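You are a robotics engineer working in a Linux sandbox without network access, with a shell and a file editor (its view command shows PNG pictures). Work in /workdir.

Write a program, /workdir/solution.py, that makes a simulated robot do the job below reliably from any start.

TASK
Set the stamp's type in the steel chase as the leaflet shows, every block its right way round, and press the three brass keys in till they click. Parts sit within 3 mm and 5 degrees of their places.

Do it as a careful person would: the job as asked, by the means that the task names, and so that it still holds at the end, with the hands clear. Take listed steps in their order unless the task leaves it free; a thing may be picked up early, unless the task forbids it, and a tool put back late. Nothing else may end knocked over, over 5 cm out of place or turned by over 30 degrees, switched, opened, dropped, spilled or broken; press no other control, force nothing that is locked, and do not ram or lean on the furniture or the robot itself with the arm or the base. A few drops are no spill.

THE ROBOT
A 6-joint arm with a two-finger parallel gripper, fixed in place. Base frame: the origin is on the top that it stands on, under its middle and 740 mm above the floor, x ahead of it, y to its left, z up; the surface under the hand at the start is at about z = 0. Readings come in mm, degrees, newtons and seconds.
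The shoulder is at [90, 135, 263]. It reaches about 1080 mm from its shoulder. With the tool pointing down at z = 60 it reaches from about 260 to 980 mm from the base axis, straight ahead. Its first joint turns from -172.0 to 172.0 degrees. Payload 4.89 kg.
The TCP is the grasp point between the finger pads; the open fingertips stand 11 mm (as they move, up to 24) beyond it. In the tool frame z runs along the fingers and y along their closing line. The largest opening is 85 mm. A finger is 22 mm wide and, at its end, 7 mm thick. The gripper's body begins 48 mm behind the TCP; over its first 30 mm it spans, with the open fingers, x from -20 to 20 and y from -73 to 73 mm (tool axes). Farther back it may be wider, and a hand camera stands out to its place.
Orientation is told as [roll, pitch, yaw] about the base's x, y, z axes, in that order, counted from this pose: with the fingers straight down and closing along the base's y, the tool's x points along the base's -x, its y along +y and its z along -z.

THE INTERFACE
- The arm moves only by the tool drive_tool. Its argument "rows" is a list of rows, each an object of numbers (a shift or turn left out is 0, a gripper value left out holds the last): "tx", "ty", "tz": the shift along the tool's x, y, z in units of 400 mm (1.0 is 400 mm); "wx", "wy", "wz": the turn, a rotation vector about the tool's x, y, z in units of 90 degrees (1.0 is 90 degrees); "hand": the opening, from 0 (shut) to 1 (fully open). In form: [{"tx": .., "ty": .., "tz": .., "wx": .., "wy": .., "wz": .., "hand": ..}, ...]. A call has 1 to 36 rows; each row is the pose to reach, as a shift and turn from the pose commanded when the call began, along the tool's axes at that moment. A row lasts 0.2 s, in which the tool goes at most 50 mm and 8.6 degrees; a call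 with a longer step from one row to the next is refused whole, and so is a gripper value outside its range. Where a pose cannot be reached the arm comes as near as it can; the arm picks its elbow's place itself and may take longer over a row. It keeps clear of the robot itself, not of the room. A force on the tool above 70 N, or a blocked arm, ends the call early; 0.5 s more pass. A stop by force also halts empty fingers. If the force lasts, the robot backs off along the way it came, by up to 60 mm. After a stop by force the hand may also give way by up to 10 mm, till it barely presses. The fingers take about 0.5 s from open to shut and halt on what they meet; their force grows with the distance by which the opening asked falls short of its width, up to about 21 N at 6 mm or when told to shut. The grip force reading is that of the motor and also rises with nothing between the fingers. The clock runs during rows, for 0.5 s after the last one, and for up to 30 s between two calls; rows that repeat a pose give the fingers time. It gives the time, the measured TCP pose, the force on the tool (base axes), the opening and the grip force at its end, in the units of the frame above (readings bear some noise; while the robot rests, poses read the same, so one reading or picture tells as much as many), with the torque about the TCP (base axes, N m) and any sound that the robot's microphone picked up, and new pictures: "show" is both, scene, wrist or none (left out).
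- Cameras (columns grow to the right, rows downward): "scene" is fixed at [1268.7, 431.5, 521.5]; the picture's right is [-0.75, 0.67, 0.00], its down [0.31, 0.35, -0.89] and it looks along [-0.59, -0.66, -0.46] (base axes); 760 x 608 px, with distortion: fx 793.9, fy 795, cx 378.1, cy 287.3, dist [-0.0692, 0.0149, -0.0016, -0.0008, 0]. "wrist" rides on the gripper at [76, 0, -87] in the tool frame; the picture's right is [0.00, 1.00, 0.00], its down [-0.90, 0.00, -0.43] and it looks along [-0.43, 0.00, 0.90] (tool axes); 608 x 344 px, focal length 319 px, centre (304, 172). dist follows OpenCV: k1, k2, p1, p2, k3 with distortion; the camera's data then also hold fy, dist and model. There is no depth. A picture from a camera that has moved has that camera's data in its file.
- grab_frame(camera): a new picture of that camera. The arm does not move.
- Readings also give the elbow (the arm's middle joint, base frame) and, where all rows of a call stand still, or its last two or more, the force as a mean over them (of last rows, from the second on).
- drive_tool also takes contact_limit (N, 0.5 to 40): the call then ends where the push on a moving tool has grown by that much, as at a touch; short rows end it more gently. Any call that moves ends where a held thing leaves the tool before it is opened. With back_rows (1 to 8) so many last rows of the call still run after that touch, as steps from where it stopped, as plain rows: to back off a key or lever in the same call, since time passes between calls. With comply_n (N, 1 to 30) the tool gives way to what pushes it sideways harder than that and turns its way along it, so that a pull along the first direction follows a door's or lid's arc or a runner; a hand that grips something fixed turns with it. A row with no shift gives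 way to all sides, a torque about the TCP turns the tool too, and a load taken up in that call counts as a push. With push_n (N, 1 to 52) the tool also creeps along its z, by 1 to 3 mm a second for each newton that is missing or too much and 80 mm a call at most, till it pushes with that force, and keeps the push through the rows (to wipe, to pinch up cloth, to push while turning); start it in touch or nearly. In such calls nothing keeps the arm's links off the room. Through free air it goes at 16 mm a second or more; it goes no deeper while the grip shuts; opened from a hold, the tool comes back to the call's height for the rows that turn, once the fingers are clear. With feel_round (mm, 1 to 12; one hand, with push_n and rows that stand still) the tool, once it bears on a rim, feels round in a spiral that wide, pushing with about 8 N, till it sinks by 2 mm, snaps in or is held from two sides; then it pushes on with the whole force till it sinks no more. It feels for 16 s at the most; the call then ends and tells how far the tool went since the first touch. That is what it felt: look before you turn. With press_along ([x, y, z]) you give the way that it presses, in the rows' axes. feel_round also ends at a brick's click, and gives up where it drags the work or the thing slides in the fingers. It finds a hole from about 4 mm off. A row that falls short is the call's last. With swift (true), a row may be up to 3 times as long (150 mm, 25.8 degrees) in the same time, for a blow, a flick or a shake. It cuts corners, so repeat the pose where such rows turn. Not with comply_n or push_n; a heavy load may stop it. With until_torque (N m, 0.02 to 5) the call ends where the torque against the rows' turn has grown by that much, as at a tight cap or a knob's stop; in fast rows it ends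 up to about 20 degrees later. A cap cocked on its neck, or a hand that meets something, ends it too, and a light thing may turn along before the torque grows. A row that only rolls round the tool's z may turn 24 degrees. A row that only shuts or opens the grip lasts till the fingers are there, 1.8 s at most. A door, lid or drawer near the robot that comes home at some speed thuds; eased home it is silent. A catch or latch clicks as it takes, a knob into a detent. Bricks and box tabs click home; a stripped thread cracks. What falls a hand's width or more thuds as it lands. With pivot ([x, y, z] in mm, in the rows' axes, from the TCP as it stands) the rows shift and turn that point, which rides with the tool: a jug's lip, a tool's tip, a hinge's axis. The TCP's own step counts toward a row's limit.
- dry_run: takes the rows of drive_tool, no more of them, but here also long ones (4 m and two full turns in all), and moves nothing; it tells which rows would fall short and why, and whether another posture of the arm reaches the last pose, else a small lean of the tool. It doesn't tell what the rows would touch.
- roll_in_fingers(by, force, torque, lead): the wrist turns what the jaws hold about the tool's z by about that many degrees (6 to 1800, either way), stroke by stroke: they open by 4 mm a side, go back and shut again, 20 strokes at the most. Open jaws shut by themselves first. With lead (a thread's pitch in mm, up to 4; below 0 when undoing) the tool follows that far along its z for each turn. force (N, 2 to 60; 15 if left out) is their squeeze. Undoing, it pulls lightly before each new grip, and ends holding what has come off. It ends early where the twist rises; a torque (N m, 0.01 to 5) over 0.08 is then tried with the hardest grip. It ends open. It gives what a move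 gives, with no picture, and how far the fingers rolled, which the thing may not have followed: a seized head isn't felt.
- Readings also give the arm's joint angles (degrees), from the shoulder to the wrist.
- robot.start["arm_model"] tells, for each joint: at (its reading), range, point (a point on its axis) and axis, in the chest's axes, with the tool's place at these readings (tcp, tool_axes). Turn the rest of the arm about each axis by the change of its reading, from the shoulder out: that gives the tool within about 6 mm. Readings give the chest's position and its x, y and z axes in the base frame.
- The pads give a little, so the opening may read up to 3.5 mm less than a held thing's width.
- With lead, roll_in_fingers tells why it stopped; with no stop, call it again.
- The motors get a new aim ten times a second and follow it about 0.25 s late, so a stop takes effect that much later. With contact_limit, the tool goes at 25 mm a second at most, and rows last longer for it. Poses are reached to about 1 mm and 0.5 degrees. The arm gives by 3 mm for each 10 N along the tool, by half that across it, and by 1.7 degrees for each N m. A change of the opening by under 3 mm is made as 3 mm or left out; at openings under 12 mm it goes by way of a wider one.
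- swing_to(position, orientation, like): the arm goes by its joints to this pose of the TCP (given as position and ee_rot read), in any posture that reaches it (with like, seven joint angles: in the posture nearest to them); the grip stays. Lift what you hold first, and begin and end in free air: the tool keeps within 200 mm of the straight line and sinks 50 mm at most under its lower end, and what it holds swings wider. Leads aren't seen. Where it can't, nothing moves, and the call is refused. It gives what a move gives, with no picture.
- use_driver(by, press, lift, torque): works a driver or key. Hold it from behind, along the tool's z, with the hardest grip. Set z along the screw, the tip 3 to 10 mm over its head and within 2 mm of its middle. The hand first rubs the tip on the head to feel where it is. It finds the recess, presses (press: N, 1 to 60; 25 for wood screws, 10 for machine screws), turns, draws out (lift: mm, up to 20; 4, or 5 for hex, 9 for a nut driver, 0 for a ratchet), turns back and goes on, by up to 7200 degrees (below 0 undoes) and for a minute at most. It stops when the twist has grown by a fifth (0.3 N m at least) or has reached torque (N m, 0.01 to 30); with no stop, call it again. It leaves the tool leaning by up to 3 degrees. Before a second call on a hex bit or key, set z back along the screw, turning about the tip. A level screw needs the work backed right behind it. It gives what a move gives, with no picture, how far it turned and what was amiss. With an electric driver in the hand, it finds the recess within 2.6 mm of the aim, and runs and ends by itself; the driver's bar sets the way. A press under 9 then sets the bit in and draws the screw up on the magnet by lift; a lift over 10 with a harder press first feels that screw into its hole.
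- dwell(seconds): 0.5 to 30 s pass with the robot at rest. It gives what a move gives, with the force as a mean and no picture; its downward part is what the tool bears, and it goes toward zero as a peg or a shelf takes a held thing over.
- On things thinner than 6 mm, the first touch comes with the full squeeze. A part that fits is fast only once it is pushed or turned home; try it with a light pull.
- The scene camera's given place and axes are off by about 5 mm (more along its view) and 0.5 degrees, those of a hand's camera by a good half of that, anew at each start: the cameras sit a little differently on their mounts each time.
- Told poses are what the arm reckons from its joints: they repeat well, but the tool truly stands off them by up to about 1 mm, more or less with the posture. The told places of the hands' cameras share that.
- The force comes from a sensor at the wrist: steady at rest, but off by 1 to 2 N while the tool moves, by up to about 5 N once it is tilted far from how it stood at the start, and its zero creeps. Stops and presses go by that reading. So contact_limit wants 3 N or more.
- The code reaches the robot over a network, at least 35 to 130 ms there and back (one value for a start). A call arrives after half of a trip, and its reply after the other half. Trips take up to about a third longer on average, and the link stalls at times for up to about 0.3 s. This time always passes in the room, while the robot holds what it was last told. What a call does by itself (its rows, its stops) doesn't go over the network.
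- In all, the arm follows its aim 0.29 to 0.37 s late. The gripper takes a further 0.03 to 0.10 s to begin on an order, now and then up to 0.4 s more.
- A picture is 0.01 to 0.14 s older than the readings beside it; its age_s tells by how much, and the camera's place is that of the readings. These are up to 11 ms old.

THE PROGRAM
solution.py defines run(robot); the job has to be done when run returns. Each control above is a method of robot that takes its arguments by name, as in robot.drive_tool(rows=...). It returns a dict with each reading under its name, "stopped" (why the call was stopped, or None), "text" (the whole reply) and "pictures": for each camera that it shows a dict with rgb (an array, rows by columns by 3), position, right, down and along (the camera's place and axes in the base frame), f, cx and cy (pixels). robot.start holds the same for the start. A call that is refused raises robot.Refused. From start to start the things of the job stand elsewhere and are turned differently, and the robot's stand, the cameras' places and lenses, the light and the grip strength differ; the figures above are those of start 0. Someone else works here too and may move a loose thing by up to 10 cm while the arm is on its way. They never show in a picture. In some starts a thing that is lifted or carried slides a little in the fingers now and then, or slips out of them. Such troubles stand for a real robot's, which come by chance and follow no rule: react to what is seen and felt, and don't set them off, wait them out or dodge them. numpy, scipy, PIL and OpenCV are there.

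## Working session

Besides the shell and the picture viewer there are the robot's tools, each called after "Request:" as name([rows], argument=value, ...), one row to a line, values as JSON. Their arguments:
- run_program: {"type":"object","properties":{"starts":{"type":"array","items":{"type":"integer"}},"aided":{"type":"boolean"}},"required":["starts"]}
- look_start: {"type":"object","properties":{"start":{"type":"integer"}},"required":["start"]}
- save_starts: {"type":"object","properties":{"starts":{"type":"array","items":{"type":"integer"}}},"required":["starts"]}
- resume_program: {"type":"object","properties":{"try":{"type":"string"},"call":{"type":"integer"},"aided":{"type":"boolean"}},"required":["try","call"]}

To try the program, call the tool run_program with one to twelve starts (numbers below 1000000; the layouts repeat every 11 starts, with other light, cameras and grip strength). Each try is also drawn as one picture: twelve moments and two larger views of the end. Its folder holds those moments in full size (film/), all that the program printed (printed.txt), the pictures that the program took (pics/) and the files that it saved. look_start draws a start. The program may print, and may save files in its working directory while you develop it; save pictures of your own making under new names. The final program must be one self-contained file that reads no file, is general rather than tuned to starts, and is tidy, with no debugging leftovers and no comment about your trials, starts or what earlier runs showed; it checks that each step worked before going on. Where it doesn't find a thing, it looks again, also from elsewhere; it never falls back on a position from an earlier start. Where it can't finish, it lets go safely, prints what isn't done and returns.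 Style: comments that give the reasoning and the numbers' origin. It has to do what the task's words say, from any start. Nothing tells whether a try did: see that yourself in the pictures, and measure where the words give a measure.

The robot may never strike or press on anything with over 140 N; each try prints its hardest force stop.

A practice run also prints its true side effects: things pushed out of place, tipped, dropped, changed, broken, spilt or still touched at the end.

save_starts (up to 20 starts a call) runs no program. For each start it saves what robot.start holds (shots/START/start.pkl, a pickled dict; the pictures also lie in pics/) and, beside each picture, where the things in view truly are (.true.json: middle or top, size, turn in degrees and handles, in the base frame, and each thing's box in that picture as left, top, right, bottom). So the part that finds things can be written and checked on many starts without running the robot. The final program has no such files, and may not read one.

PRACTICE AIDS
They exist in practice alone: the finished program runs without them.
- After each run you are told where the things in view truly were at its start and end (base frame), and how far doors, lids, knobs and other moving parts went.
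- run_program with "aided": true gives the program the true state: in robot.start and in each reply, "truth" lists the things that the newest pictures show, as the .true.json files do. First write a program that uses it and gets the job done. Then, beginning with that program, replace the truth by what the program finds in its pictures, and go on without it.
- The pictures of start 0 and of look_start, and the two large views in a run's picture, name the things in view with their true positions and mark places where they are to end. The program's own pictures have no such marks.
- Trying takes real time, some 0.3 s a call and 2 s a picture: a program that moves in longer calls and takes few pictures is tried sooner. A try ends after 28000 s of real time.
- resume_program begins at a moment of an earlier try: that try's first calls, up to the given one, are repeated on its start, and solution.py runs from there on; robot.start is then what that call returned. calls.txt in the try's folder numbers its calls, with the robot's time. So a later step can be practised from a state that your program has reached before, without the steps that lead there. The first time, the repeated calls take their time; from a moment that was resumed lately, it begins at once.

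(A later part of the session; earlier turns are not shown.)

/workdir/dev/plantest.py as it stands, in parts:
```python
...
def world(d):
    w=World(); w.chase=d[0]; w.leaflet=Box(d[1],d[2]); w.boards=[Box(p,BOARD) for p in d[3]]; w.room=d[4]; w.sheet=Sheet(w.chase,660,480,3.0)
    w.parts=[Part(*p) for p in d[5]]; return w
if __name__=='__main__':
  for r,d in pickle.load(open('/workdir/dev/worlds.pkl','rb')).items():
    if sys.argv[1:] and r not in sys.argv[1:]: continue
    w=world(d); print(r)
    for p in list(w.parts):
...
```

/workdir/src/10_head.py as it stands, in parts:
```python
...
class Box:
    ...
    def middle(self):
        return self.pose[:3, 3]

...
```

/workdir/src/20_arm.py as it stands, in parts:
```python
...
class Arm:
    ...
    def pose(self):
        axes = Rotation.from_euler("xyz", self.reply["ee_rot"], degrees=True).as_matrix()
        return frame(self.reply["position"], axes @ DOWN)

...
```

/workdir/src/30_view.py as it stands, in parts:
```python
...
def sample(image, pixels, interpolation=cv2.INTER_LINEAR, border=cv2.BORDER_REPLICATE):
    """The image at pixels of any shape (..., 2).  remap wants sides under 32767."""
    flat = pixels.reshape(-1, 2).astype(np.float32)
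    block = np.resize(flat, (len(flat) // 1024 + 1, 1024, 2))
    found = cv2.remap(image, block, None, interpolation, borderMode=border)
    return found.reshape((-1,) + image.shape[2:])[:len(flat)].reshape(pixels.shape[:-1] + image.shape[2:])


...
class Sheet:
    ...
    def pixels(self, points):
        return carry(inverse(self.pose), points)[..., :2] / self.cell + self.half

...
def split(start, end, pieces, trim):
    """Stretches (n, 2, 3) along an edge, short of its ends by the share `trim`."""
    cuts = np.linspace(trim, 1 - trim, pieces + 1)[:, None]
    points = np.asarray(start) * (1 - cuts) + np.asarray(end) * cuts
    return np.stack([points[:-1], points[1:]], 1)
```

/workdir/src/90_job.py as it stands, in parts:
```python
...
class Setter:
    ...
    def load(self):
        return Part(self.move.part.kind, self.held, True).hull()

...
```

```bash
cd /workdir && cat src/90_job.py
```

```text
# ---------------------------------------------------------------- handling
TOUCH = 4.0             # N; contact_limit wants 3 or more
TRIES = 16              # handlings of parts for one place, before giving up
SLOT_DEPTH = CHASE[2] - SLOT_FLOOR
# Where a part comes down, as (short of its place, sideways): the later ones are for a
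# neighbour that has shifted and for a rim that is caught.  The key's own 17.5 mm are always free.
APPROACHES = ((6.0, 0.0), (14.0, 0.0), (14.0, 0.8), (14.0, -0.8))


class Setter:
    """Takes, turns and sets the parts."""

    def __init__(self, robot):
        self.arm, self.world = Arm(robot), World()
        self.scout = Scout(self.arm, self.world)
        self.move, self.held = None, None       # while a part is in the fingers: its Move, its pose in the tool
        self.last_seen = None                   # where a part was that has been lost sight of
        self.chase_lost = False
        self.fast = set()                       # rows whose key has clicked

    @property
    def load(self):
        return Part(self.move.part.kind, self.held, True).hull()

    def holds(self):
        """The pads give by up to 3.5 mm.  A part that sits askew reads too wide, which matters in the slot."""
        widest = self.move.width + 2.5 if self.move.goal is None else self.move.opening - 2
        return self.move.width - 4.5 < self.arm.gap < widest

    def feel(self, goal, step=3.0):
        """Toward the goal till something is touched; says whether it was."""
        stop = self.arm.line(goal, step=step, contact_limit=TOUCH)
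        if stop == FELL_SHORT:
            raise Trouble("the arm can't get there")
        return stop is not None

    @contextlib.contextmanager
    def trying(self, tool):
        """If this tool pose gives trouble, the next plan takes another."""
        try:
            yield
        except Trouble:
            self.world.spoilt.append(tool)
            raise

    def steady(self, goal):
        """Settle at the goal to 0.3 mm sideways, which the slot's 0.5 mm of play asks for."""
        for _ in range(4):
            self.arm.settle(goal)
            if np.linalg.norm((self.arm.pose - goal)[:2, 3]) < 0.3:
                return

    def take(self, move):
        with self.trying(move.tool):
            self.close_on(move)
        self.scout.rise(self.load)

    def close_on(self, move):
        """Look at the part once more from just before it, then go in and shut the fingers."""
        arm, world, scout, part = self.arm, self.world, self.scout, move.part
        before = move.tool @ frame((0, 0, -STAND_OFF))
        above = world.raised(before, move.opening)
        low = above[2, 3] > before[2, 3] + 2
        scout.travel(above if low else before, move.opening, show=None if low else "wrist")
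        world.parts.remove(part)
        self.last_seen = part.middle
        if low and arm.line(before, step=8, rest=2, contact_limit=TOUCH + 2, show="wrist"):
            raise Trouble("something is in the hand's way")
        found, support = refit(part, [scout.view()], world.cover(), (3, 3, 0.3), (0, 0, 4), (5, 3, 2, 1.5))
        note("take", part.kind, support, found.middle - part.middle, "lean %d" % angle_between(move.tool[:3, 2], -EZ), move.width, move.opening)  #DBG
        if support < 0.45 or np.linalg.norm(found.middle - part.middle) > 4:
            raise Trouble(f"the {part.kind} is no longer where it was")
        tool = found.pose @ inverse(part.pose) @ move.tool
        arm.settle(tool @ frame((0, 0, -22)))
        if arm.line(tool, step=4, rest=2, contact_limit=TOUCH + 2):
            arm.line(before, step=10)
            raise Trouble("the fingers met something")
        # The pads centre the part between them and turn it square.
        held = frame((inverse(arm.pose) @ found.pose)[:3, 3] * (1, 0, 1), move.held[:3, :3])
        arm.grip(0)
        self.move, self.held = move, held
        if not self.holds():
            self.let_go()
            raise Trouble(f"the {part.kind} is not square in the fingers")

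    def carry_to(self, tool, show=None):
        self.scout.travel(self.world.raised(tool, self.move.width, self.load), 0, self.load, show)
        if not self.holds():
            raise Trouble("the part has turned in the fingers or slipped out")

    def let_go(self, opening=None):
        """Open, and draw the fingers back along themselves."""
        arm = self.arm
        self.last_seen = (arm.pose @ self.held)[:3, 3]
        arm.aim = arm.pose
        arm.grip(opening or max(self.move.opening, arm.gap + 6))
        self.move = self.held = None
        arm.line(arm.aim @ frame((0, 0, -22)), step=8)

    def put_down(self, tool):
        """Onto the table till it touches, wherever the part has slid to in the fingers."""
        with self.trying(tool):
            self.scout.travel(self.world.raised(tool, self.move.width, self.load), 0, self.load)
            self.feel(frame((0, 0, -4)) @ tool)
        self.let_go()

    def put_aside(self):
        """Put what is held on a free spot, as it hangs."""
        self.scout.rise(self.load)
        tool = self.arm.pose
        part = Part(self.move.part.kind, tool @ self.held, True)
        foot = np.array([*part.middle[:2], part.hull().corners()[:, 2].min()])
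        for spot in free_spots(self.world, part):
            tools = frame(spot, turn(EZ, np.arange(0, 360, 15))) @ frame(-foot) @ tool
            room = room_at(self.world, part, frame((0, 0, 3)) @ tools, self.move.width, self.move.opening, 25)
            if np.any(room > 0):
                swing = np.abs(joints_for(tools) - joints_for(tool))[:, 1:].sum(1)
                return self.put_down(tools[np.argmin(swing + 1e4 * (room <= 0))])
        raise Trouble("there is no free spot for the part")

    def stage(self, part, place=None):
        """Move a part to a free spot, turning it face up on the way; says whether there is a way to."""
        move = staging_move(self.world, part, place)
        if move:
            self.take(move)
            self.put_down(move.goal)
            if not self.scout.inspect(self.last_seen):
                raise Trouble("the part is not where it was put")
        note("staged", part.kind, move is not None)  #DBG
        return move is not None

    def aim_at_seat(self, place):
        """With the part held over the chase, one picture gives both; so the errors of
        the arm's own reckoning drop out.  Gives the tool pose that seats the part."""
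        world, view = self.world, self.scout.view()
        part = Part(self.move.part.kind, view.tool @ self.held, True)
        chase, _, support = fit_chase([view], world.chase, (4, 2.5, 1.5, 1.5), world.cover()[1:] + [part.hull()])
        note("  chase", support, (inverse(world.chase) @ chase)[:3, 3], yaw_of(inverse(world.chase) @ chase))  #DBG
        if support < 0.5:
            self.chase_lost = True
            raise Trouble("the chase is no longer where it was")
        world.move_chase(chase)
        if has_slid(view, part):
            raise Trouble("the part has slid in the fingers")
        return world.seat(place) @ inverse(self.held)

    def set_part(self, move, place):
        """Lower the part into its slot short of its place, and slide it up to its neighbour.
        A key has no room for that: it feels for the row's end above the slot, then goes down."""
        arm, world, kind = self.arm, self.world, move.part.kind
        self.take(move)
        self.carry_to(frame(-APPROACHES[0][0] * world.chase[:3, 0]) @ world.seat(place) @ inverse(self.held), "wrist")
        seated, axes = self.aim_at_seat(place), world.chase[:3, :3]

        def at(x, y, z):
            return frame(axes @ (x, y, z)) @ seated

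        def off():
            return (arm.pose - seated)[:3, 3] @ axes

        for short, side in APPROACHES:
            self.steady(at(-short, side, BODY + RELIEF + 3))
            if kind != "key":
                self.feel(at(-short, side, -4))
            elif not self.feel(at(-short, side, SLOT_DEPTH + 3), 4):
                self.feel(at(3, side, SLOT_DEPTH + 3), 1)
                note("  row end", off())  #DBG
                self.steady(at(np.clip(off()[0] - KEY_PLAY, -2, 2), side, SLOT_DEPTH + 3))
                self.feel(frame((0, 0, -SLOT_DEPTH - 6)) @ arm.aim, 2)
            note("  down", off())  #DBG
            if off()[2] < SLOT_DEPTH / 2:
                break
            arm.line(at(*off()[:2], BODY + RELIEF + 3), step=8)
        else:
            raise Trouble(f"the {kind} does not go down into its slot")
        if kind != "key":
            arm.settle(frame((0, 0, 0.8)) @ arm.pose)
            self.feel(frame((short + 5) * axes[:, 0]) @ arm.aim, 1.2)
            note("  slid", off())  #DBG
        self.let_go(LENGTH + 6)
        arm.shift((0, 0, STAND_OFF - 22), rest=2, show="wrist")
        seat = Part(kind, world.seat(place), True)
        if not sits(self.scout.view(), seat, world.cover()):
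            raise Trouble(f"the {kind} does not sit in its place")
        world.placed[place] = seat

    def recover(self):
        """After a trouble: put down what is held, and find again what is out of sight."""
        world, scout = self.world, self.scout
        if self.move and self.arm.gap < min(self.move.width - 4.5, 12):
            self.last_seen = (self.arm.pose @ self.held)[:3, 3]
            self.move = self.held = None
        if self.move:
            self.put_aside()
        if self.chase_lost:
            scout.map_all([world.chase[:3, 3]])
            self.chase_lost = False
        if scout.missing() and self.last_seen is not None:
            scout.inspect(self.last_seen)
        scout.search(self.last_seen)

    def next_step(self, kind, place):
        """One handling toward getting a part of that kind into that place."""
        world = self.world
        own = [part for part in world.parts if part.kind == kind]
        for part in own:
            miss = inverse(world.seat(place)) @ part.pose
            along = abs(miss[0, 0]) if kind in ALIKE_TURNED else miss[0, 0]
            if part.sure and part.upright and along > np.cos(np.radians(5)) and np.linalg.norm(miss[:3, 3]) < 2.4:
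                world.parts.remove(part)
                world.placed[place] = Part(kind, world.seat(place), True)
                return
        for part in world.parts:
            if world.chase_box.covers(part.middle) and self.stage(part):
                return
        unread = [part for part in world.parts if not part.sure and part.kind not in (kind, "key") and kind != "key"]
        own.sort(key=lambda part: (not part.sure, np.linalg.norm(part.middle - world.chase[:3, 3])))
        for part in own:
            move = setting_move(world, part, place)
            if move:
                return self.set_part(move, place)
        for part in own + unread:
            if self.stage(part, place):
                return
        # Hemmed in: clear away the nearest other part, to it or to its place.
        spots = [part.middle for part in own + unread] + [world.seat(place)[:3, 3]]
        others = {part: np.linalg.norm(spots - part.middle, axis=1).min() for part in world.parts if part not in own + unread}
        for part in sorted(others, key=others.get):
            if others[part] < 70 and self.stage(part):
                return
        # Forgetting them has them looked for and measured anew: an unread one may be no part at all.
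        world.parts = [part for part in world.parts if part not in own + unread]
        world.spoilt, self.last_seen = [], own[0].middle if own else None
        raise Trouble("it can't be grasped" if own else "it is not in sight")

    def fill(self, kind, place):
        self.world.spoilt, troubled = [], False
        for _ in range(TRIES):
            try:
                if troubled:
                    self.recover()
                troubled = False
                self.next_step(kind, place)
            except Trouble as trouble:
                print(f"Row {place[0] + 1}, {kind}: {trouble}.")
                note("TROUBLE", kind, trouble)  #DBG
                troubled = True
            if place in self.world.placed:
                return
        raise Trouble(f"the {kind} could not be set")

    def clicked(self, since):
        """Whether the last sound of a fit since that call was its taking, not its coming loose."""
        words = [word for sound in self.arm.sounds[since:] for word in re.findall("snap|click|pop", sound)]
        return bool(words) and words[-1] != "pop"

    def press(self, row):
        """Press a key with the shut fingertips, 5 N harder each time, till it clicks.  The hand
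        gives way sideways meanwhile, since some 6 N across the key would lever it loose again."""
        arm, world = self.arm, self.world
        key = world.seat((row, 4)) @ frame((0, 0, KEY_BODY / 2 + KEY_RIBS))
        # With the fingers' width across the slot, their 14 mm stay within the key's 16.
        tools = key @ frame(fingertip(0) * EZ, turn(EZ, (90, -90, 0, 180)) @ DOWN)
        room = room_at(world, world.placed[row, 4], frame((0, 0, 3)) @ tools, 0, 0, 25)
        swing = np.abs(joints_for(tools)[:, 5] - joints_for(arm.pose)[5])
        tool = tools[np.argmin(swing + (0, 0, 400, 400) + 1e4 * (room <= 0))]
        since = len(arm.sounds)
        self.scout.travel(world.raised(tool, 0), 0)
        self.steady(frame((0, 0, 7)) @ tool)
        self.feel(frame((0, 0, -3)) @ tool, 2)
        note("  touch", (inverse(key) @ arm.pose)[:3, 3] - fingertip(0) * EZ, room)  #DBG
        for force in range(7, 53, 5):
            if self.clicked(since):
                break
            arm.drive([arm.aim] * 6, push_n=force, comply_n=1)
            note("  press", force, arm.force, (inverse(key) @ arm.pose)[:3, 3] - fingertip(0) * EZ)  #DBG
        arm.aim = arm.pose
        arm.shift((0, 0, 30), step=5)
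        return self.clicked(since)

    def lock(self, row):
        """Set a row's key and press it home.  One that won't click is taken out and set anew."""
        for _ in range(3):
            since = len(self.arm.sounds)
            self.fill("key", (row, 4))
            if self.clicked(since) or any(self.press(row) for _ in range(2)):
                self.fast.add(row)
                return
            self.world.parts.append(self.world.placed.pop((row, 4)))
            if not self.stage(self.world.parts[-1]):
                break
        raise Trouble(f"the key of row {row + 1} does not click")

    def work(self, scene):
        scout, world = self.scout, self.world
        scout.follow_hints(scout.map_all(chase_hints(scene)))
        scout.search()
        for row, kinds in enumerate(ROWS):
            for index, kind in enumerate(kinds):
                self.fill(kind, (row, index))
        for row in range(len(ROWS)):
            self.lock(row)
        # A last look from two sides, since one may be in glare.
        top = carry(world.chase, CHASE[2] * EZ)
        views = scout.looks([(top, slant(b, 15), 200) for b in scout.round_about(top, (-60, 60))])
        world.placed = {place: seat for place, seat in world.placed.items()
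                        if any(sits(view, seat, world.cover([seat])) for view in views)}

    def stand_clear(self):
        """Put down what may still be held, on a free spot or else where it is, and lift the hand."""
        if self.move:
            try:
                self.put_aside()
            except Trouble:
                with contextlib.suppress(Trouble):
                    self.feel(frame((0, 0, self.world.table - self.arm.pose[2, 3])) @ self.arm.pose)
                self.let_go()
        self.scout.rise()

    def undone(self):
        lacking = [f"{kind} in row {row + 1}" for row, kinds in enumerate(ROWS)
                   for index, kind in enumerate(kinds + ("key",)) if (row, index) not in self.world.placed]
        return lacking + [f"the click of row {row + 1}" for row in range(len(ROWS)) if row not in self.fast]


def run(robot):
    setter = Setter(robot)
    try:
        setter.work(View(robot.start["pictures"]["scene"]))
    except (Trouble, robot.Refused) as trouble:
        print(f"Stopped: {trouble}.")
    setter.stand_clear()
    undone = setter.undone()
    print("Not done: " + ", ".join(undone) + "." if undone else "All type is set and the three keys have clicked.")
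```

```bash
cd /workdir && cat dev/lib.py dev/build.sh dev/runlib.py dev/dbg.py dev/ed.py && cat > /tmp/t1.py <<'E'
exec(open('/workdir/dev/plantest.py').read().split("if __name__")[0])
d=pickle.load(open('/workdir/dev/worlds.pkl','rb'))['007_start17']
w=world(d)
np.set_printoptions(suppress=True,precision=1,linewidth=200)
print(w.chase, [b.pose[:3,3] for b in w.boards], w.leaflet.middle)
for p in w.parts:
    print(p.kind,p.sure,p.middle,p.pose[2,:3],sample(w.room,w.sheet.pixels(p.middle[None])))
img=np.clip(w.room*3+128,0,255).astype(np.uint8); img=cv2.cvtColor(img,cv2.COLOR_GRAY2BGR); img[w.room<0]=(0,0,200)
img=cv2.resize(img,None,fx=2,fy=2)
for p in w.parts:
    q=w.sheet.pixels(p.middle[None])[0]*2; cv2.circle(img,tuple(int(v) for v in q),5,(0,255,0),-1); cv2.putText(img,p.kind,tuple(int(v) for v in q),0,0.4,(255,0,0))
q=w.sheet.pixels(np.array([[0,0,0.],[60,0,0]]))*2
for a in q: cv2.circle(img,tuple(int(v) for v in a),8,(255,0,0),-1)
cv2.imwrite('v/a.png',img)
E
python3 /tmp/t1.py
```

```text
import glob,pickle,sys,json,time
sys.path.insert(0,'/workdir/dev')
from mont import mont
def note(*a): pass
for _f in sorted(glob.glob('/workdir/src/*.py')): exec(compile(open(_f).read(),_f,'exec'))
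def start(i): return pickle.load(open(f'/workdir/shots/{i}/start.pkl','rb'))
def bgr(v): return np.ascontiguousarray(v.rgb[...,::-1])
def gray3(a,lo=0,hi=1): return np.repeat((ramp(a,lo,hi)*255).astype(np.uint8)[...,None],3,2)
#!/bin/bash
# build.sh          : dev build (keeps #DBG lines, notes go to debug.txt in the run folder)
# build.sh final    : strips #DBG lines
# build.sh FILE     : dev build + extra file appended
cd /workdir
if [ "$1" = final ]; then cat src/*.py | grep -v '#DBG' | python3 -c "import sys;print(sys.stdin.read().rstrip())" > solution.py
else cat src/*.py dev/dbg.py $1 > solution.py; fi
python3 -m py_compile solution.py && wc -l solution.py
exec(open('/workdir/dev/parts.py').read())
np.set_printoptions(suppress=True,precision=1,linewidth=200)
class Run:
    """Run('014_start3'): .view(p), .world(p) for picture numbers p as in debug.txt"""
    def __init__(s,name):
        s.dir='/workdir/runs/'+name; s.meta={}
        with open(s.dir+'/meta.pkl','rb') as f:
            while True:
                try: d=pickle.load(f)
                except EOFError: break
                s.meta[d['p']]=d
        s.files=sorted(glob.glob(s.dir+'/pics/*_wrist.png'),key=lambda f:int(f.split('/')[-1].split('_')[0])); s.last=max(s.meta)
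    def view(s,p,error=None):
        d=s.meta[p]; m=Mount(); m.error=s.meta[s.last]['error'] if error is None else error
        return View(dict(d['cam'],rgb=cv2.imread(s.files[p])[...,::-1]),m,d['gap'])
    def world(s,p=None):
        p=p or s.last; d=s.meta[p]; w=World(); w.chase=d['chase']; w.leaflet=d['leaflet'] and Box(*d['leaflet'])
        w.boards=[Box(b,BOARD) for b in d['boards']]; w.parts=[Part(*x) for x in d['parts']]
        w.placed={k:Part(*x) for k,x in d['placed'].items()}; w.wood_limits=d['limits']
        r=[s.meta[i]['room'] for i in range(1,p+1) if s.meta[i]['room'] is not None]
        if r: w.sheet=Sheet(r[-1][0],660,480,3.0); w.room=r[-1][1]
        return w


import time as _time
np.set_printoptions(suppress=True, precision=1, linewidth=200)
_S = dict(calls=0, pics=0, reply=None, t0=_time.time())
def _f(a):
    if isinstance(a, (float, np.floating)): return "%.2f" % a
    if isinstance(a, (tuple, list)): return "(" + " ".join(map(_f, a)) + ")"
    return str(a)
def note(*args):
    with open("debug.txt", "a") as f:
        f.write("c%d p%d %ds " % (_S["calls"], _S["pics"], _time.time() - _S["t0"]) + " ".join(map(_f, args)) + "\n")
def truth_near(pose):
    T = (_S["reply"] or {}).get("truth") or []
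    T = [t for t in T if "centre" in t and np.linalg.norm(np.array(t["centre"]) - pose[:3, 3]) < 15]
    return [(t["name"], carry(inverse(pose), t["centre"]), round((t["yaw"] - yaw_of(pose) + 180) % 360 - 180), t.get("tilt")) for t in T]
class _Spy:
    def __init__(self, robot): self.r = robot; self.start = robot.start; self.Refused = robot.Refused
    def drive_tool(self, **k):
        r = self.r.drive_tool(**k); _S["calls"] += 1; _S["reply"] = r
        if k.get("show"):
            _S["pics"] += 1; _snap(r)
        if r.get("heard"): note("   heard", r["heard"])
        if r["stopped"] and k.get("contact_limit") != TOUCH: note("   STOP", r["stopped"][:150])
        return r
_run = run
def run(robot):
    _run(_Spy(robot))


import pickle as _pickle
_init = Setter.__init__
def _init2(self, robot):
    _init(self, robot); _S["setter"] = self
Setter.__init__ = _init2
def _snap(r):
    s = _S["setter"]; w = s.world
    room = None if w.room is _S.get("room") else (w.sheet.pose, w.room)
    _S["room"] = w.room
    d = dict(p=_S["pics"], c=_S["calls"], gap=r["finger_gap"], cam={k: v for k, v in r["pictures"]["wrist"].items() if k != "rgb"},
             error=s.scout.mount.error, chase=w.chase, leaflet=w.leaflet and (w.leaflet.pose, w.leaflet.size),
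             boards=[b.pose for b in w.boards], parts=[(p.kind, p.pose, p.sure) for p in w.parts],
             placed={k: (p.kind, p.pose, True) for k, p in w.placed.items()}, room=room, limits=w.wood_limits,
             held=s.held, kind=s.move and s.move.part.kind, truth=r.get("truth"))
    with open("meta.pkl", "ab") as f: _pickle.dump(d, f)
def sub(f,a,b):
    f='/workdir/src/'+f; s=open(f).read(); assert s.count(a)==1,(f,s.count(a),a); open(f,'w').write(s.replace(a,b))
def between(f,a,b,new):
    """replace from the start of a up to (not including) b"""
    f='/workdir/src/'+f; s=open(f).read(); i=s.index(a); j=s.index(b,i) if b else len(s); open(f,'w').write(s[:i]+new+s[j:])
[[  -1.    -0.     0.   471.9]
 [   0.    -1.     0.  -172.7]
 [   0.     0.     1.    -0.6]
 [   0.     0.     0.     1. ]] [array([ 681.7, -204.2,    3.9]), array([ 255.7, -210.2,    3.9])] [ 472.8 -502.5   98. ]
H True [ 617.9 -203.    18.7] [-0. -0.  1.] [263.1]
A True [747.9   0.5  10.3] [-0.  0.  1.] [175.8]
N True [ 686.5 -333.6    9.7] [-1.  0.  0.] [188.6]
D True [ 617.9 -138.9   19.1] [ 0. -0.  1.] [257.8]
M True [ 745.8 -203.    18.7] [0. 0. 1.] [136.2]
A False [ 559.7 -295.8   10.9] [1. 0. 0.] [231.6]
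D True [ 709.  -137.8   19.2] [-0. -0.  1.] [173.3]
E True [ 779.5 -372.9   10.1] [ 0. -0.  1.] [127.2]
star True [ 257.1 -205.5   19.6] [-0. -0.  1.] [-20.4]
moon True [ 292.  -301.6   19.3] [-0. -0.  1.] [82.]
heart True [ 191.  -267.5   19.3] [-0.  0.  1.] [42.8]
tree True [ 255.1 -269.4   19.6] [0. 0. 1.] [44.2]
key True [ 374.4 -168.6    8.1] [-1. -0. -0.] [54.1]
key True [259.6 -49.1   7.8] [ 1.  0. -0.] [-106.4]
key False [ 224.4 -162.4   16.8] [-1. -0.  0.] [-65.5]
```

View /workdir/v/a.png

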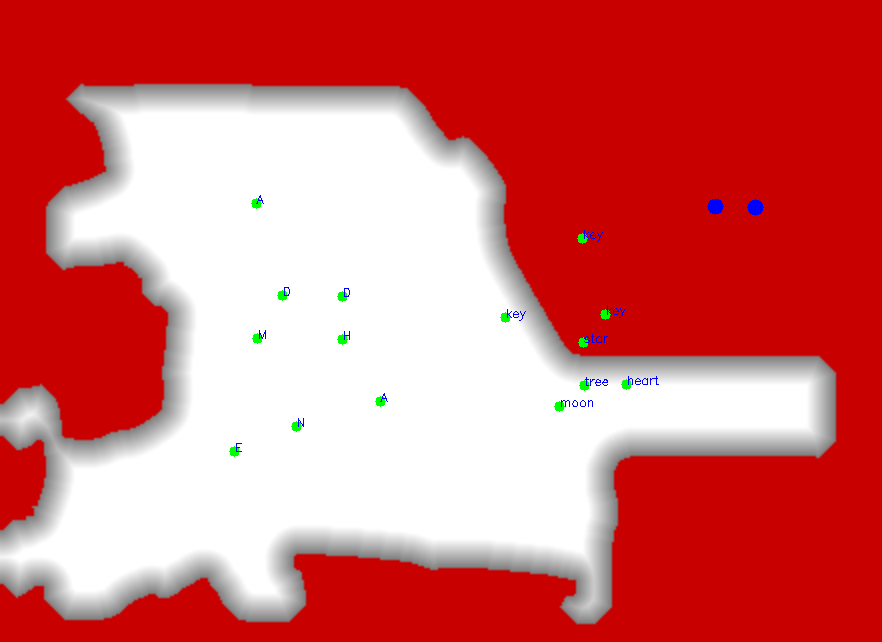

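```bash
cd /workdir && cat > /tmp/t2.py <<'E'
src=open('/workdir/dev/plantest.py').read().replace("w=world(d); print(r)","w=world(d); print(r); w.room=np.where(np.linalg.norm(w.sheet.points-(250,-100,0),axis=-1)<250,200,w.room).astype(np.float32)")
exec(src)
E
python3 /tmp/t2.py 007_start17; dev/build.sh
```

```text
007_start17
   N [ 687. -334.   10.]  [24/34 lean -10>-9 up0 [-138. -192.]] [24/34 lean 45>-44 up1 [-138. -192.]] SET34 9.0s
   A [ 560. -296.   11.]  [24/34 lean -40>49 up1 [-138. -192.]] SET34 8.9s
   key [ 374. -169.    8.]  [24/34 lean 5>5 up0 [-138. -192.]] [24/34 lean -39>49 up1 [-138. -192.]] SET34 7.8s
   key [260. -49.   8.]  [24/34 lean 40>-50 up1 [-138. -192.]] SET34 1.2s
   key [ 224. -162.   17.]  [22/32 lean -20>-19 up0 [-138. -192.]] [24/34 lean 39>-49 up1 [-138. -192.]] SET34 5.7s
1992 solution.py
```

Request:
run_program(starts=[6,7], aided=true)

```text
start 6: the program ran to its end; ended at 1589 s after 576 calls; force stops 0; side effects: none; picture: runs/018_start6/film.png
truly, at the start (base frame, mm): letter h block middle [618.0, -203.0, 21.0], turned -176.0 degrees; letter a block middle [748.0, 1.0, 12.0], turned -8.0 degrees; letter n block middle [686.0, -335.0, 10.0], turned -122.0 degrees; letter d block middle [618.0, -139.0, 21.0], turned 175.0 degrees; letter m block middle [746.0, -203.0, 21.0], turned -88.0 degrees; letter a block middle [559.0, -296.0, 11.0], turned 104.0 degrees; letter d block middle [709.0, -138.0, 21.0], turned 43.0 degrees; letter e block middle [779.0, -373.0, 12.0], turned 1.0 degrees; star block middle [257.0, -206.0, 21.0], turned 172.0 degrees; moon block middle [292.0, -302.0, 21.0], turned 70.0 degrees; heart block middle [191.0, -268.0, 21.0], turned -4.0 degrees; tree block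 middle [255.0, -270.0, 21.0], turned -177.0 degrees; brass key middle [375.0, -169.0, 8.0], turned -50.0 degrees; brass key middle [260.0, -50.0, 8.0], turned 138.0 degrees; brass key middle [224.0, -163.0, 17.0], turned 90.0 degrees; steel chase middle [472.0, -173.0, 10.0], turned 180.0 degrees
truly, at the end (base frame, mm): letter h block middle [433.0, -217.0, 20.0], turned -180.0 degrees; letter a block middle [454.0, -217.0, 20.0], turned -180.0 degrees; letter n block middle [475.0, -217.0, 20.0], turned -180.0 degrees; letter d block middle [495.0, -217.0, 20.0], turned -180.0 degrees; letter m block middle [435.0, -173.0, 20.0], turned -180.0 degrees; letter a block middle [458.0, -173.0, 20.0], turned -180.0 degrees; letter d block middle [479.0, -173.0, 20.0], turned -180.0 degrees; letter e block middle [496.0, -173.0, 20.0], turned -180.0 degrees; star block middle [434.0, -129.0, 20.0], turned -180.0 degrees; moon block middle [454.0, -129.0, 20.0], turned 180.0 degrees; heart block middle [474.0, -129.0, 20.0], turned 180.0 degrees; tree block middle [494.0, -129.0, 20.0], turned 180.0 degrees; brass key middle [513.0, -173.0, 19.0], turned 0.0 degrees; brass key middle [513.0, -129.0, 19.0], turned 0.0 degrees; brass key middle [513.0, -217.0, 19.0], turned 0.0 degrees; steel chase middle [472.0, -173.0, 10.0], turned -180.0 degrees
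Row 2, E: the part slipped out.
Row 3, moon: the part slipped out.
Row 1, key: the part slipped out.
Row 1, key: the part slipped out.
Row 1, key: the part slipped out.
Row 3, key: the part slipped out.
All type is set and the three keys have clicked.

start 7: the program ran to its end; ended at 1498 s after 540 calls; force stops 0; side effects: none; picture: runs/018_start7/film.png
truly, at the start (base frame, mm): letter h block middle [568.0, -253.0, 21.0], turned -176.0 degrees; letter a block middle [731.0, -169.0, 21.0], turned -48.0 degrees; letter n block middle [656.0, -381.0, 10.0], turned 171.0 degrees; letter d block middle [568.0, -189.0, 21.0], turned 175.0 degrees; letter m block middle [696.0, -253.0, 21.0], turned -88.0 degrees; letter a block middle [473.0, -357.0, 12.0], turned -14.0 degrees; letter d block middle [665.0, -188.0, 21.0], turned 151.0 degrees; letter e block middle [729.0, -323.0, 21.0], turned 6.0 degrees; star block middle [206.0, -255.0, 21.0], turned -177.0 degrees; moon block middle [345.0, -322.0, 12.0], turned 109.0 degrees; heart block middle [197.0, -380.0, 12.0], turned -15.0 degrees; tree block middle [271.0, -270.0, 21.0], turned -36.0 degrees; brass key middle [307.0, -167.0, 12.0], turned -23.0 degrees; brass key middle [293.0, -224.0, 17.0], turned 19.0 degrees; brass key middle [133.0, -250.0, 17.0], turned -178.0 degrees
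truly, at the end (base frame, mm): letter h block middle [383.0, -267.0, 20.0], turned 180.0 degrees; letter a block middle [408.0, -223.0, 20.0], turned 180.0 degrees; letter n block middle [425.0, -267.0, 20.0], turned 0.0 degrees; letter d block middle [445.0, -267.0, 20.0], turned -180.0 degrees; letter m block middle [385.0, -223.0, 20.0], turned 180.0 degrees; letter a block middle [404.0, -267.0, 20.0], turned 180.0 degrees; letter d block middle [429.0, -223.0, 20.0], turned 180.0 degrees; letter e block middle [446.0, -223.0, 20.0], turned 180.0 degrees; star block middle [384.0, -179.0, 20.0], turned -180.0 degrees; moon block middle [404.0, -179.0, 20.0], turned -180.0 degrees; heart block middle [424.0, -179.0, 20.0], turned -180.0 degrees; tree block middle [444.0, -179.0, 20.0], turned -180.0 degrees; brass key middle [463.0, -267.0, 19.0], turned -180.0 degrees; brass key middle [463.0, -223.0, 19.0], turned 179.0 degrees; brass key middle [463.0, -179.0, 19.0], turned -179.0 degrees; steel chase middle [422.0, -223.0, 10.0], turned 180.0 degrees
All type is set and the three keys have clicked.
```

```bash
cd /workdir; grep -n -B4 -A3 "TROUBLE" runs/018_start6/debug.txt | cut -c1-220
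```

```text
72-c233 p115 502s   slid [0.7 0.4 1.5]
73-c236 p116 505s   sits D 0.83 0.24 [-0.8  0.   0. ] ((letter d block [-0.5  0.5  0.6] 0 0) (steel chase [ 6.5  0.5 -9.4] 0 0))
74-c238 p117 508s take E 0.92 [ 0.2 -0.2 -0. ] lean 0 24.00 34.00
75-c243 p117 516s    STOP stopped in row 13: the held thing left the tool; the commanded pose is now the measured one
76:c243 p117 516s TROUBLE E the part slipped out
77-c246 p120 525s inspect [ 646.4 -274.5   20.9] (E True [ 649.2 -265.7   16.5] 0.00 (0.72 0.67 0.50)) 3
78-c246 p120 530s stage E skew 0 0 up 0.00 1.00 [609.2  19.8  10.2]
79-c249 p121 540s take E 0.77 [ 0.2  0.1 -0. ] lean 45 24.00 34.00
--
92-c289 p129 603s   slid [-1.2  0.3  1.2]
93-c292 p130 606s   sits star 0.80 0.36 [-0.8  0.   0. ] ((star block [-1.  -0.   0.5] 0 0))
94-c293 p131 608s take moon 0.93 [-0.1  0.   0.1] lean 0 24.00 34.00
95-c298 p132 614s    STOP stopped in row 6: the held thing left the tool; the commanded pose is now the measured one
96:c298 p132 614s TROUBLE moon the part slipped out
97-c301 p135 623s inspect [ 360.3 -254.9   16.5] None 3
98-c306 p140 635s inspect [ 334.3 -279.6   16.5] (moon True [ 331.  -278.6   19.3] 1.00 (0.81 0.80 0.71)) 3
99-c307 p141 638s take moon 0.78 [0.1 0.1 0. ] lean 0 24.00 34.00
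--
123-c384 p158 774s inspect [610.3  20.4  12. ] (key True [609.6  20.4  10.9] 1.00 (0.91 0.91 0.61)) 3
124-c384 p158 774s staged key True
125-c386 p159 779s take key 0.95 [ 0.3 -0.2 -0.1] lean 0 24.00 34.00
126-c390 p159 783s    STOP stopped in row 4: the held thing left the tool; the commanded pose is now the measured one
127:c390 p159 783s TROUBLE key the part slipped out
128-c393 p162 792s inspect [609.2  20.6  12. ] (key True [628.7  33.3   8. ] -0.00 (0.84 0.85 0.74)) 3
129-c393 p162 793s stage key skew 0 0 up -0.00 1.00 [483.2  19.3  10.6]
130-c396 p163 799s take key 0.91 [-0.1 -0.1 -0. ] lean 40 24.00 34.00
131-c401 p163 804s    STOP stopped in row 5: the held thing left the tool; the commanded pose is now the measured one
132:c401 p163 804s TROUBLE key the part slipped out
133-c404 p166 812s inspect [294.  -63.3  12. ] (key True [283.3 -38.8  11.9] -0.00 (0.58 0.54 0.18)) 3
134-c404 p166 816s stage key skew 0 0 up -0.00 1.00 [483.2  19.3  10.6]
135-c406 p167 821s take key 0.78 [-0.6 -1.3 -0. ] lean 45 16.00 26.00
136-c411 p167 828s    STOP stopped in row 10: the held thing left the tool; the commanded pose is now the measured one
137:c411 p167 828s TROUBLE key the part slipped out
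138-c414 p170 836s inspect [402.7 -16.2  12. ] None 3
139-c422 p177 861s inspect [413.7 -81.5  12. ] (key False [418.2 -86.4   7.7] -0.00 (0.85 0.87 0.30)) 5
140-c422 p177 863s stage key skew 0 0 up -0.00 0.00 [483.1  37.3   7.7]
--
174-c530 p199 1061s inspect [609.   19.7  12. ] (key True [609.1  19.   10.9] 1.00 (0.89 0.90 0.81)) 3
175-c530 p199 1061s staged key True
176-c532 p200 1065s take key 0.95 [ 0.1  0.  -0.1] lean 0 24.00 34.00
177-c537 p201 1071s    STOP stopped in row 9: the held thing left the tool; the commanded pose is now the measured one
178:c537 p201 1071s TROUBLE key the part slipped out
179-c540 p204 1080s inspect [ 539.9 -102.1   26.5] None 3
180-c545 p209 1092s inspect [563.2 -78.5  16.5] (key True [561.  -73.4  10.8] 1.00 (0.88 0.84 0.73)) 3
181-c546 p210 1094s take key 0.96 [ 0.1 -0.2 -0.1] lean 0 24.00 34.00
```

View /workdir/runs/018_start6/film.png

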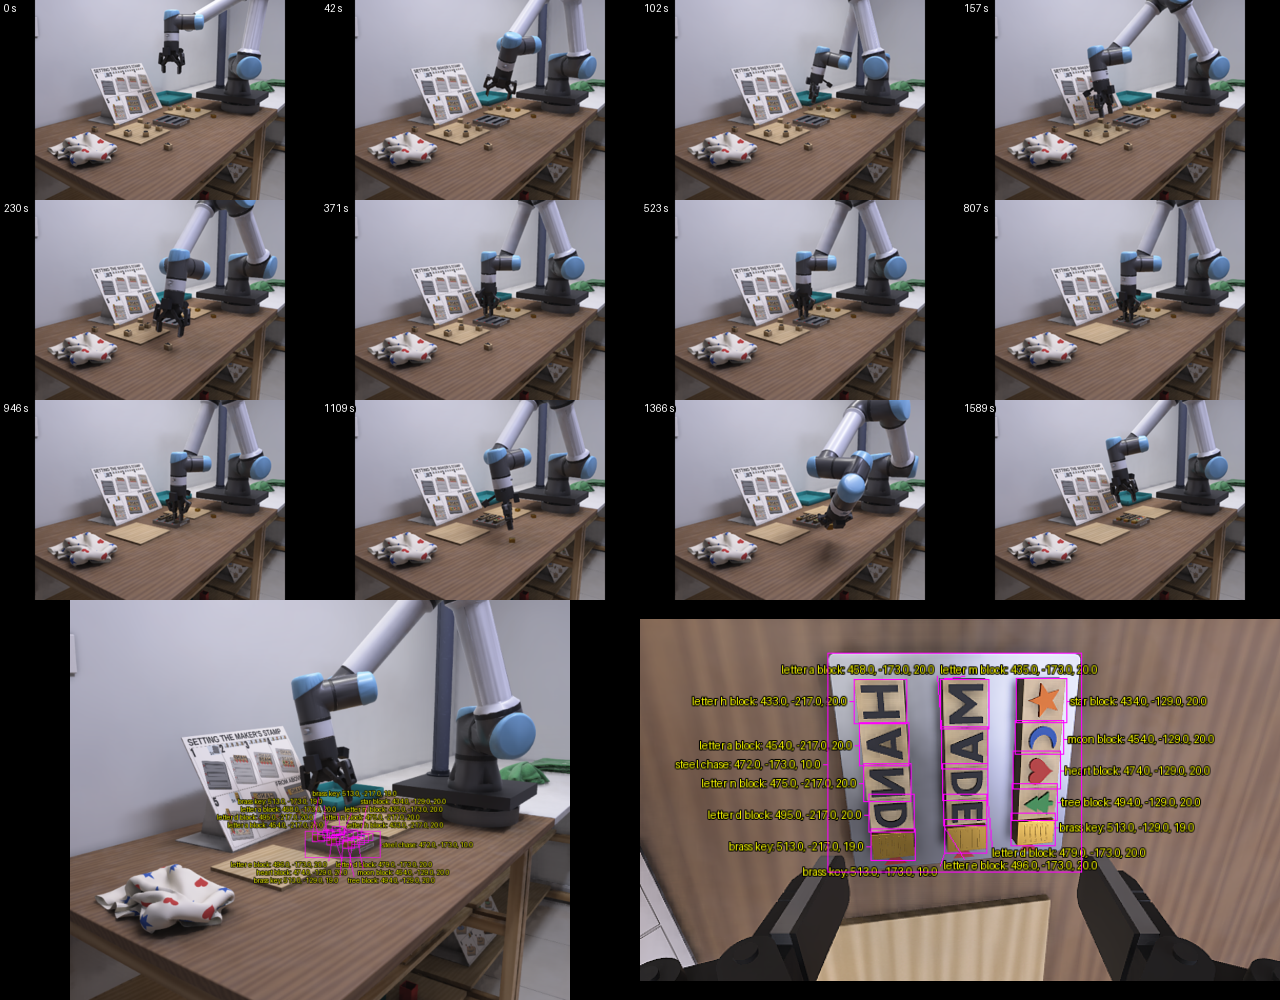

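Request:
run_program(starts=[1,2,4,5], aided=true)

```text
start 1: the program ran to its end; ended at 1300 s after 505 calls; force stops 0; side effects: none; picture: runs/019_start1/film.png
truly, at the start (base frame, mm): letter h block middle [800.0, -23.0, 12.0], turned -114.0 degrees; letter a block middle [1093.0, -71.0, 12.0], turned 103.0 degrees; letter n block middle [941.0, -103.0, 21.0], turned -174.0 degrees; letter d block middle [868.0, 11.0, 21.0], turned 175.0 degrees; letter m block middle [996.0, -53.0, 21.0], turned -88.0 degrees; letter a block middle [760.0, -158.0, 12.0], turned 162.0 degrees; letter d block middle [932.0, 11.0, 21.0], turned 6.0 degrees; letter e block middle [1076.0, -11.0, 12.0], turned 31.0 degrees; star block middle [512.0, -53.0, 21.0], turned 174.0 degrees; moon block middle [684.0, -146.0, 12.0], turned -151.0 degrees; heart block middle [474.0, -129.0, 21.0], turned -179.0 degrees; tree block middle [532.0, -148.0, 21.0], turned -107.0 degrees; brass key middle [624.0, 53.0, 8.0], turned -123.0 degrees; brass key middle [545.0, 86.0, 8.0], turned -138.0 degrees; brass key middle [429.0, 33.0, 17.0], turned -83.0 degrees; steel chase middle [722.0, -23.0, 10.0], turned 180.0 degrees
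truly, at the end (base frame, mm): letter h block middle [683.0, -67.0, 20.0], turned 180.0 degrees; letter a block middle [708.0, -23.0, 20.0], turned 180.0 degrees; letter n block middle [725.0, -67.0, 20.0], turned 180.0 degrees; letter d block middle [745.0, -67.0, 20.0], turned -180.0 degrees; letter m block middle [685.0, -23.0, 20.0], turned 180.0 degrees; letter a block middle [704.0, -67.0, 20.0], turned 180.0 degrees; letter d block middle [729.0, -23.0, 20.0], turned 180.0 degrees; letter e block middle [746.0, -23.0, 20.0], turned 180.0 degrees; star block middle [684.0, 21.0, 20.0], turned 180.0 degrees; moon block middle [704.0, 21.0, 20.0], turned 180.0 degrees; heart block middle [724.0, 21.0, 20.0], turned 180.0 degrees; tree block middle [744.0, 21.0, 20.0], turned 180.0 degrees; brass key middle [763.0, -67.0, 19.0], turned 180.0 degrees; brass key middle [763.0, -23.0, 19.0], turned -1.0 degrees; brass key middle [763.0, 21.0, 19.0], turned -180.0 degrees; steel chase middle [722.0, -23.0, 10.0], turned 180.0 degrees
Row 1, H: the part slipped out.
Row 2, E: the part slipped out.
Row 2, key: the part slipped out.
All type is set and the three keys have clicked.

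start 2: the program ran to its end; ended at 1129 s after 447 calls; force stops 0; side effects: none; picture: runs/019_start2/film.png
truly, at the start (base frame, mm): letter h block middle [486.0, -706.0, 21.0], turned -128.0 degrees; letter a block middle [697.0, -792.0, 12.0], turned -130.0 degrees; letter n block middle [506.0, -812.0, 21.0], turned -49.0 degrees; letter d block middle [551.0, -676.0, 21.0], turned 130.0 degrees; letter m block middle [596.0, -812.0, 21.0], turned -133.0 degrees; letter a block middle [449.0, -768.0, 21.0], turned 29.0 degrees; letter d block middle [596.0, -722.0, 21.0], turned -39.0 degrees; letter e block middle [438.0, -923.0, 12.0], turned -21.0 degrees; star block middle [266.0, -471.0, 21.0], turned 129.0 degrees; moon block middle [234.0, -558.0, 21.0], turned -118.0 degrees; heart block middle [143.0, -377.0, 12.0], turned -33.0 degrees; tree block middle [206.0, -501.0, 21.0], turned 87.0 degrees; brass key middle [392.0, -393.0, 8.0], turned -126.0 degrees; brass key middle [338.0, -376.0, 8.0], turned -89.0 degrees; brass key middle [278.0, -398.0, 17.0], turned -136.0 degrees
truly, at the end (base frame, mm): letter h block middle [365.0, -601.0, 20.0], turned -45.0 degrees; letter a block middle [414.0, -587.0, 20.0], turned 135.0 degrees; letter n block middle [395.0, -631.0, 20.0], turned -45.0 degrees; letter d block middle [409.0, -645.0, 20.0], turned 135.0 degrees; letter m block middle [397.0, -571.0, 20.0], turned 135.0 degrees; letter a block middle [380.0, -616.0, 20.0], turned 135.0 degrees; letter d block middle [429.0, -602.0, 20.0], turned 135.0 degrees; letter e block middle [441.0, -614.0, 20.0], turned 135.0 degrees; star block middle [428.0, -539.0, 20.0], turned 135.0 degrees; moon block middle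 [442.0, -554.0, 20.0], turned 135.0 degrees; heart block middle [456.0, -568.0, 20.0], turned 135.0 degrees; tree block middle [470.0, -582.0, 20.0], turned 135.0 degrees; brass key middle [422.0, -658.0, 19.0], turned 135.0 degrees; brass key middle [453.0, -627.0, 19.0], turned 135.0 degrees; brass key middle [484.0, -596.0, 19.0], turned 135.0 degrees; steel chase middle [424.0, -597.0, 10.0], turned 135.0 degrees
All type is set and the three keys have clicked.

start 4: the program ran to its end; ended at 1136 s after 453 calls; force stops 0; side effects: none; picture: runs/019_start4/film.png
truly, at the start (base frame, mm): letter h block middle [806.0, -81.0, 12.0], turned -103.0 degrees; letter a block middle [1014.0, 8.0, 21.0], turned -145.0 degrees; letter n block middle [951.0, -125.0, 21.0], turned -10.0 degrees; letter d block middle [868.0, 11.0, 21.0], turned 175.0 degrees; letter m block middle [996.0, -53.0, 21.0], turned -88.0 degrees; letter a block middle [709.0, -123.0, 12.0], turned -54.0 degrees; letter d block middle [932.0, 11.0, 21.0], turned 6.0 degrees; letter e block middle [1021.0, -187.0, 12.0], turned 152.0 degrees; star block middle [512.0, -53.0, 21.0], turned 174.0 degrees; moon block middle [662.0, -126.0, 12.0], turned -91.0 degrees; heart block middle [459.0, -130.0, 21.0], turned 7.0 degrees; tree block middle [602.0, -129.0, 21.0], turned 113.0 degrees; brass key middle [633.0, 11.0, 8.0], turned 75.0 degrees; brass key middle [544.0, 90.0, 8.0], turned 55.0 degrees; brass key middle [400.0, -1.0, 12.0], turned -172.0 degrees
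truly, at the end (base frame, mm): letter h block middle [682.0, -67.0, 20.0], turned 180.0 degrees; letter a block middle [708.0, -23.0, 20.0], turned 180.0 degrees; letter n block middle [725.0, -67.0, 20.0], turned 0.0 degrees; letter d block middle [744.0, -67.0, 20.0], turned 180.0 degrees; letter m block middle [685.0, -23.0, 20.0], turned 180.0 degrees; letter a block middle [704.0, -67.0, 20.0], turned 180.0 degrees; letter d block middle [729.0, -23.0, 20.0], turned 180.0 degrees; letter e block middle [746.0, -23.0, 20.0], turned 180.0 degrees; star block middle [684.0, 21.0, 20.0], turned 180.0 degrees; moon block middle [704.0, 21.0, 20.0], turned 180.0 degrees; heart block middle [724.0, 21.0, 20.0], turned 180.0 degrees; tree block middle [744.0, 21.0, 20.0], turned 180.0 degrees; brass key middle [763.0, -67.0, 19.0], turned 180.0 degrees; brass key middle [763.0, -23.0, 19.0], turned 179.0 degrees; brass key middle [763.0, 21.0, 19.0], turned 0.0 degrees; steel chase middle [722.0, -23.0, 10.0], turned 180.0 degrees
All type is set and the three keys have clicked.

start 5: the program ran to its end; ended at 1204 s after 468 calls; force stops 0; side effects: none; picture: runs/019_start5/film.png
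truly, at the start (base frame, mm): letter h block middle [197.0, 559.0, 11.0], turned -97.0 degrees; letter a block middle [134.0, 842.0, 12.0], turned 12.0 degrees; letter n block middle [379.0, 748.0, 12.0], turned 82.0 degrees; letter d block middle [139.0, 618.0, 21.0], turned -95.0 degrees; letter m block middle [203.0, 746.0, 21.0], turned 2.0 degrees; letter a block middle [304.0, 538.0, 12.0], turned 63.0 degrees; letter d block middle [139.0, 682.0, 21.0], turned 96.0 degrees; letter e block middle [270.0, 827.0, 12.0], turned -164.0 degrees; star block middle [199.0, 261.0, 21.0], turned -91.0 degrees; moon block middle [318.0, 407.0, 12.0], turned 42.0 degrees; heart block middle [291.0, 210.0, 21.0], turned 15.0 degrees; tree block middle [263.0, 266.0, 21.0], turned -80.0 degrees; brass key middle [81.0, 365.0, 8.0], turned -93.0 degrees; brass key middle [118.0, 277.0, 17.0], turned 52.0 degrees; brass key middle [190.0, 194.0, 17.0], turned 120.0 degrees; steel chase middle [173.0, 472.0, 10.0], turned -90.0 degrees
truly, at the end (base frame, mm): letter h block middle [217.0, 433.0, 20.0], turned 90.0 degrees; letter a block middle [173.0, 458.0, 20.0], turned -90.0 degrees; letter n block middle [217.0, 475.0, 20.0], turned 90.0 degrees; letter d block middle [217.0, 495.0, 20.0], turned -90.0 degrees; letter m block middle [173.0, 435.0, 20.0], turned -90.0 degrees; letter a block middle [217.0, 454.0, 20.0], turned -90.0 degrees; letter d block middle [173.0, 479.0, 20.0], turned -90.0 degrees; letter e block middle [173.0, 496.0, 20.0], turned -90.0 degrees; star block middle [129.0, 434.0, 20.0], turned -90.0 degrees; moon block middle [129.0, 454.0, 20.0], turned -90.0 degrees; heart block middle [129.0, 474.0, 20.0], turned -90.0 degrees; tree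 block middle [129.0, 494.0, 20.0], turned -90.0 degrees; brass key middle [217.0, 513.0, 19.0], turned -90.0 degrees; brass key middle [173.0, 513.0, 19.0], turned -90.0 degrees; brass key middle [129.0, 513.0, 19.0], turned 90.0 degrees; steel chase middle [173.0, 472.0, 10.0], turned -90.0 degrees
Row 2, key: the part slipped out.
Row 2, key: the part slipped out.
Row 2, key: the part slipped out.
All type is set and the three keys have clicked.
```

```bash
cd /workdir; ls v runs/002_start7/pics runs/003_start1/pics | head -80; cat dev/mont.py
```

```text
runs/002_start7/pics:
000_scene.png

v:
a.png
b.png
sc0.png
sc1.png
sc2.png
wr.png
import sys,cv2,numpy as np
def mont(ims,cols,out,scale=1):
    ims=[cv2.imread(i) if isinstance(i,str) else i for i in ims]
    h=max(i.shape[0] for i in ims); w=max(i.shape[1] for i in ims)
    ims=[np.pad(i,((0,h-i.shape[0]),(0,w-i.shape[1]),(0,0))) for i in ims]
    while len(ims)%cols: ims.append(ims[0]*0)
    m=np.vstack([np.hstack(ims[i:i+cols]) for i in range(0,len(ims),cols)])
    if scale!=1: m=cv2.resize(m,None,fx=scale,fy=scale,interpolation=cv2.INTER_CUBIC if scale>1 else cv2.INTER_AREA)
    cv2.imwrite(out,m)
if __name__=='__main__':
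    mont(sys.argv[3:],int(sys.argv[1]),'/workdir/v/a.png',float(sys.argv[2]))ls: cannot access 'runs/003_start1/pics': No such file or directory
```

```bash
cd /workdir && ls runs/002_start7 runs/003_start1 runs/005_start5 | head -60; ls shots | head -40; ls shots/1 shots/1/pics
```

```text
runs/002_start7:
pics

runs/003_start1:
calls.txt
film.png
log.pkl
printed.txt
solution.py

runs/005_start5:
calls.txt
film.png
printed.txt
solution.py
0
1
10
11
12
13
14
15
16
17
18
19
2
20
21
22
23
24
25
26
27
28
29
3
30
4
5
6
7
8
9
shots/1:
pics
start.pkl

shots/1/pics:
000_scene.json
000_scene.png
000_scene.true.json
000_wrist.json
000_wrist.png
000_wrist.true.json
```

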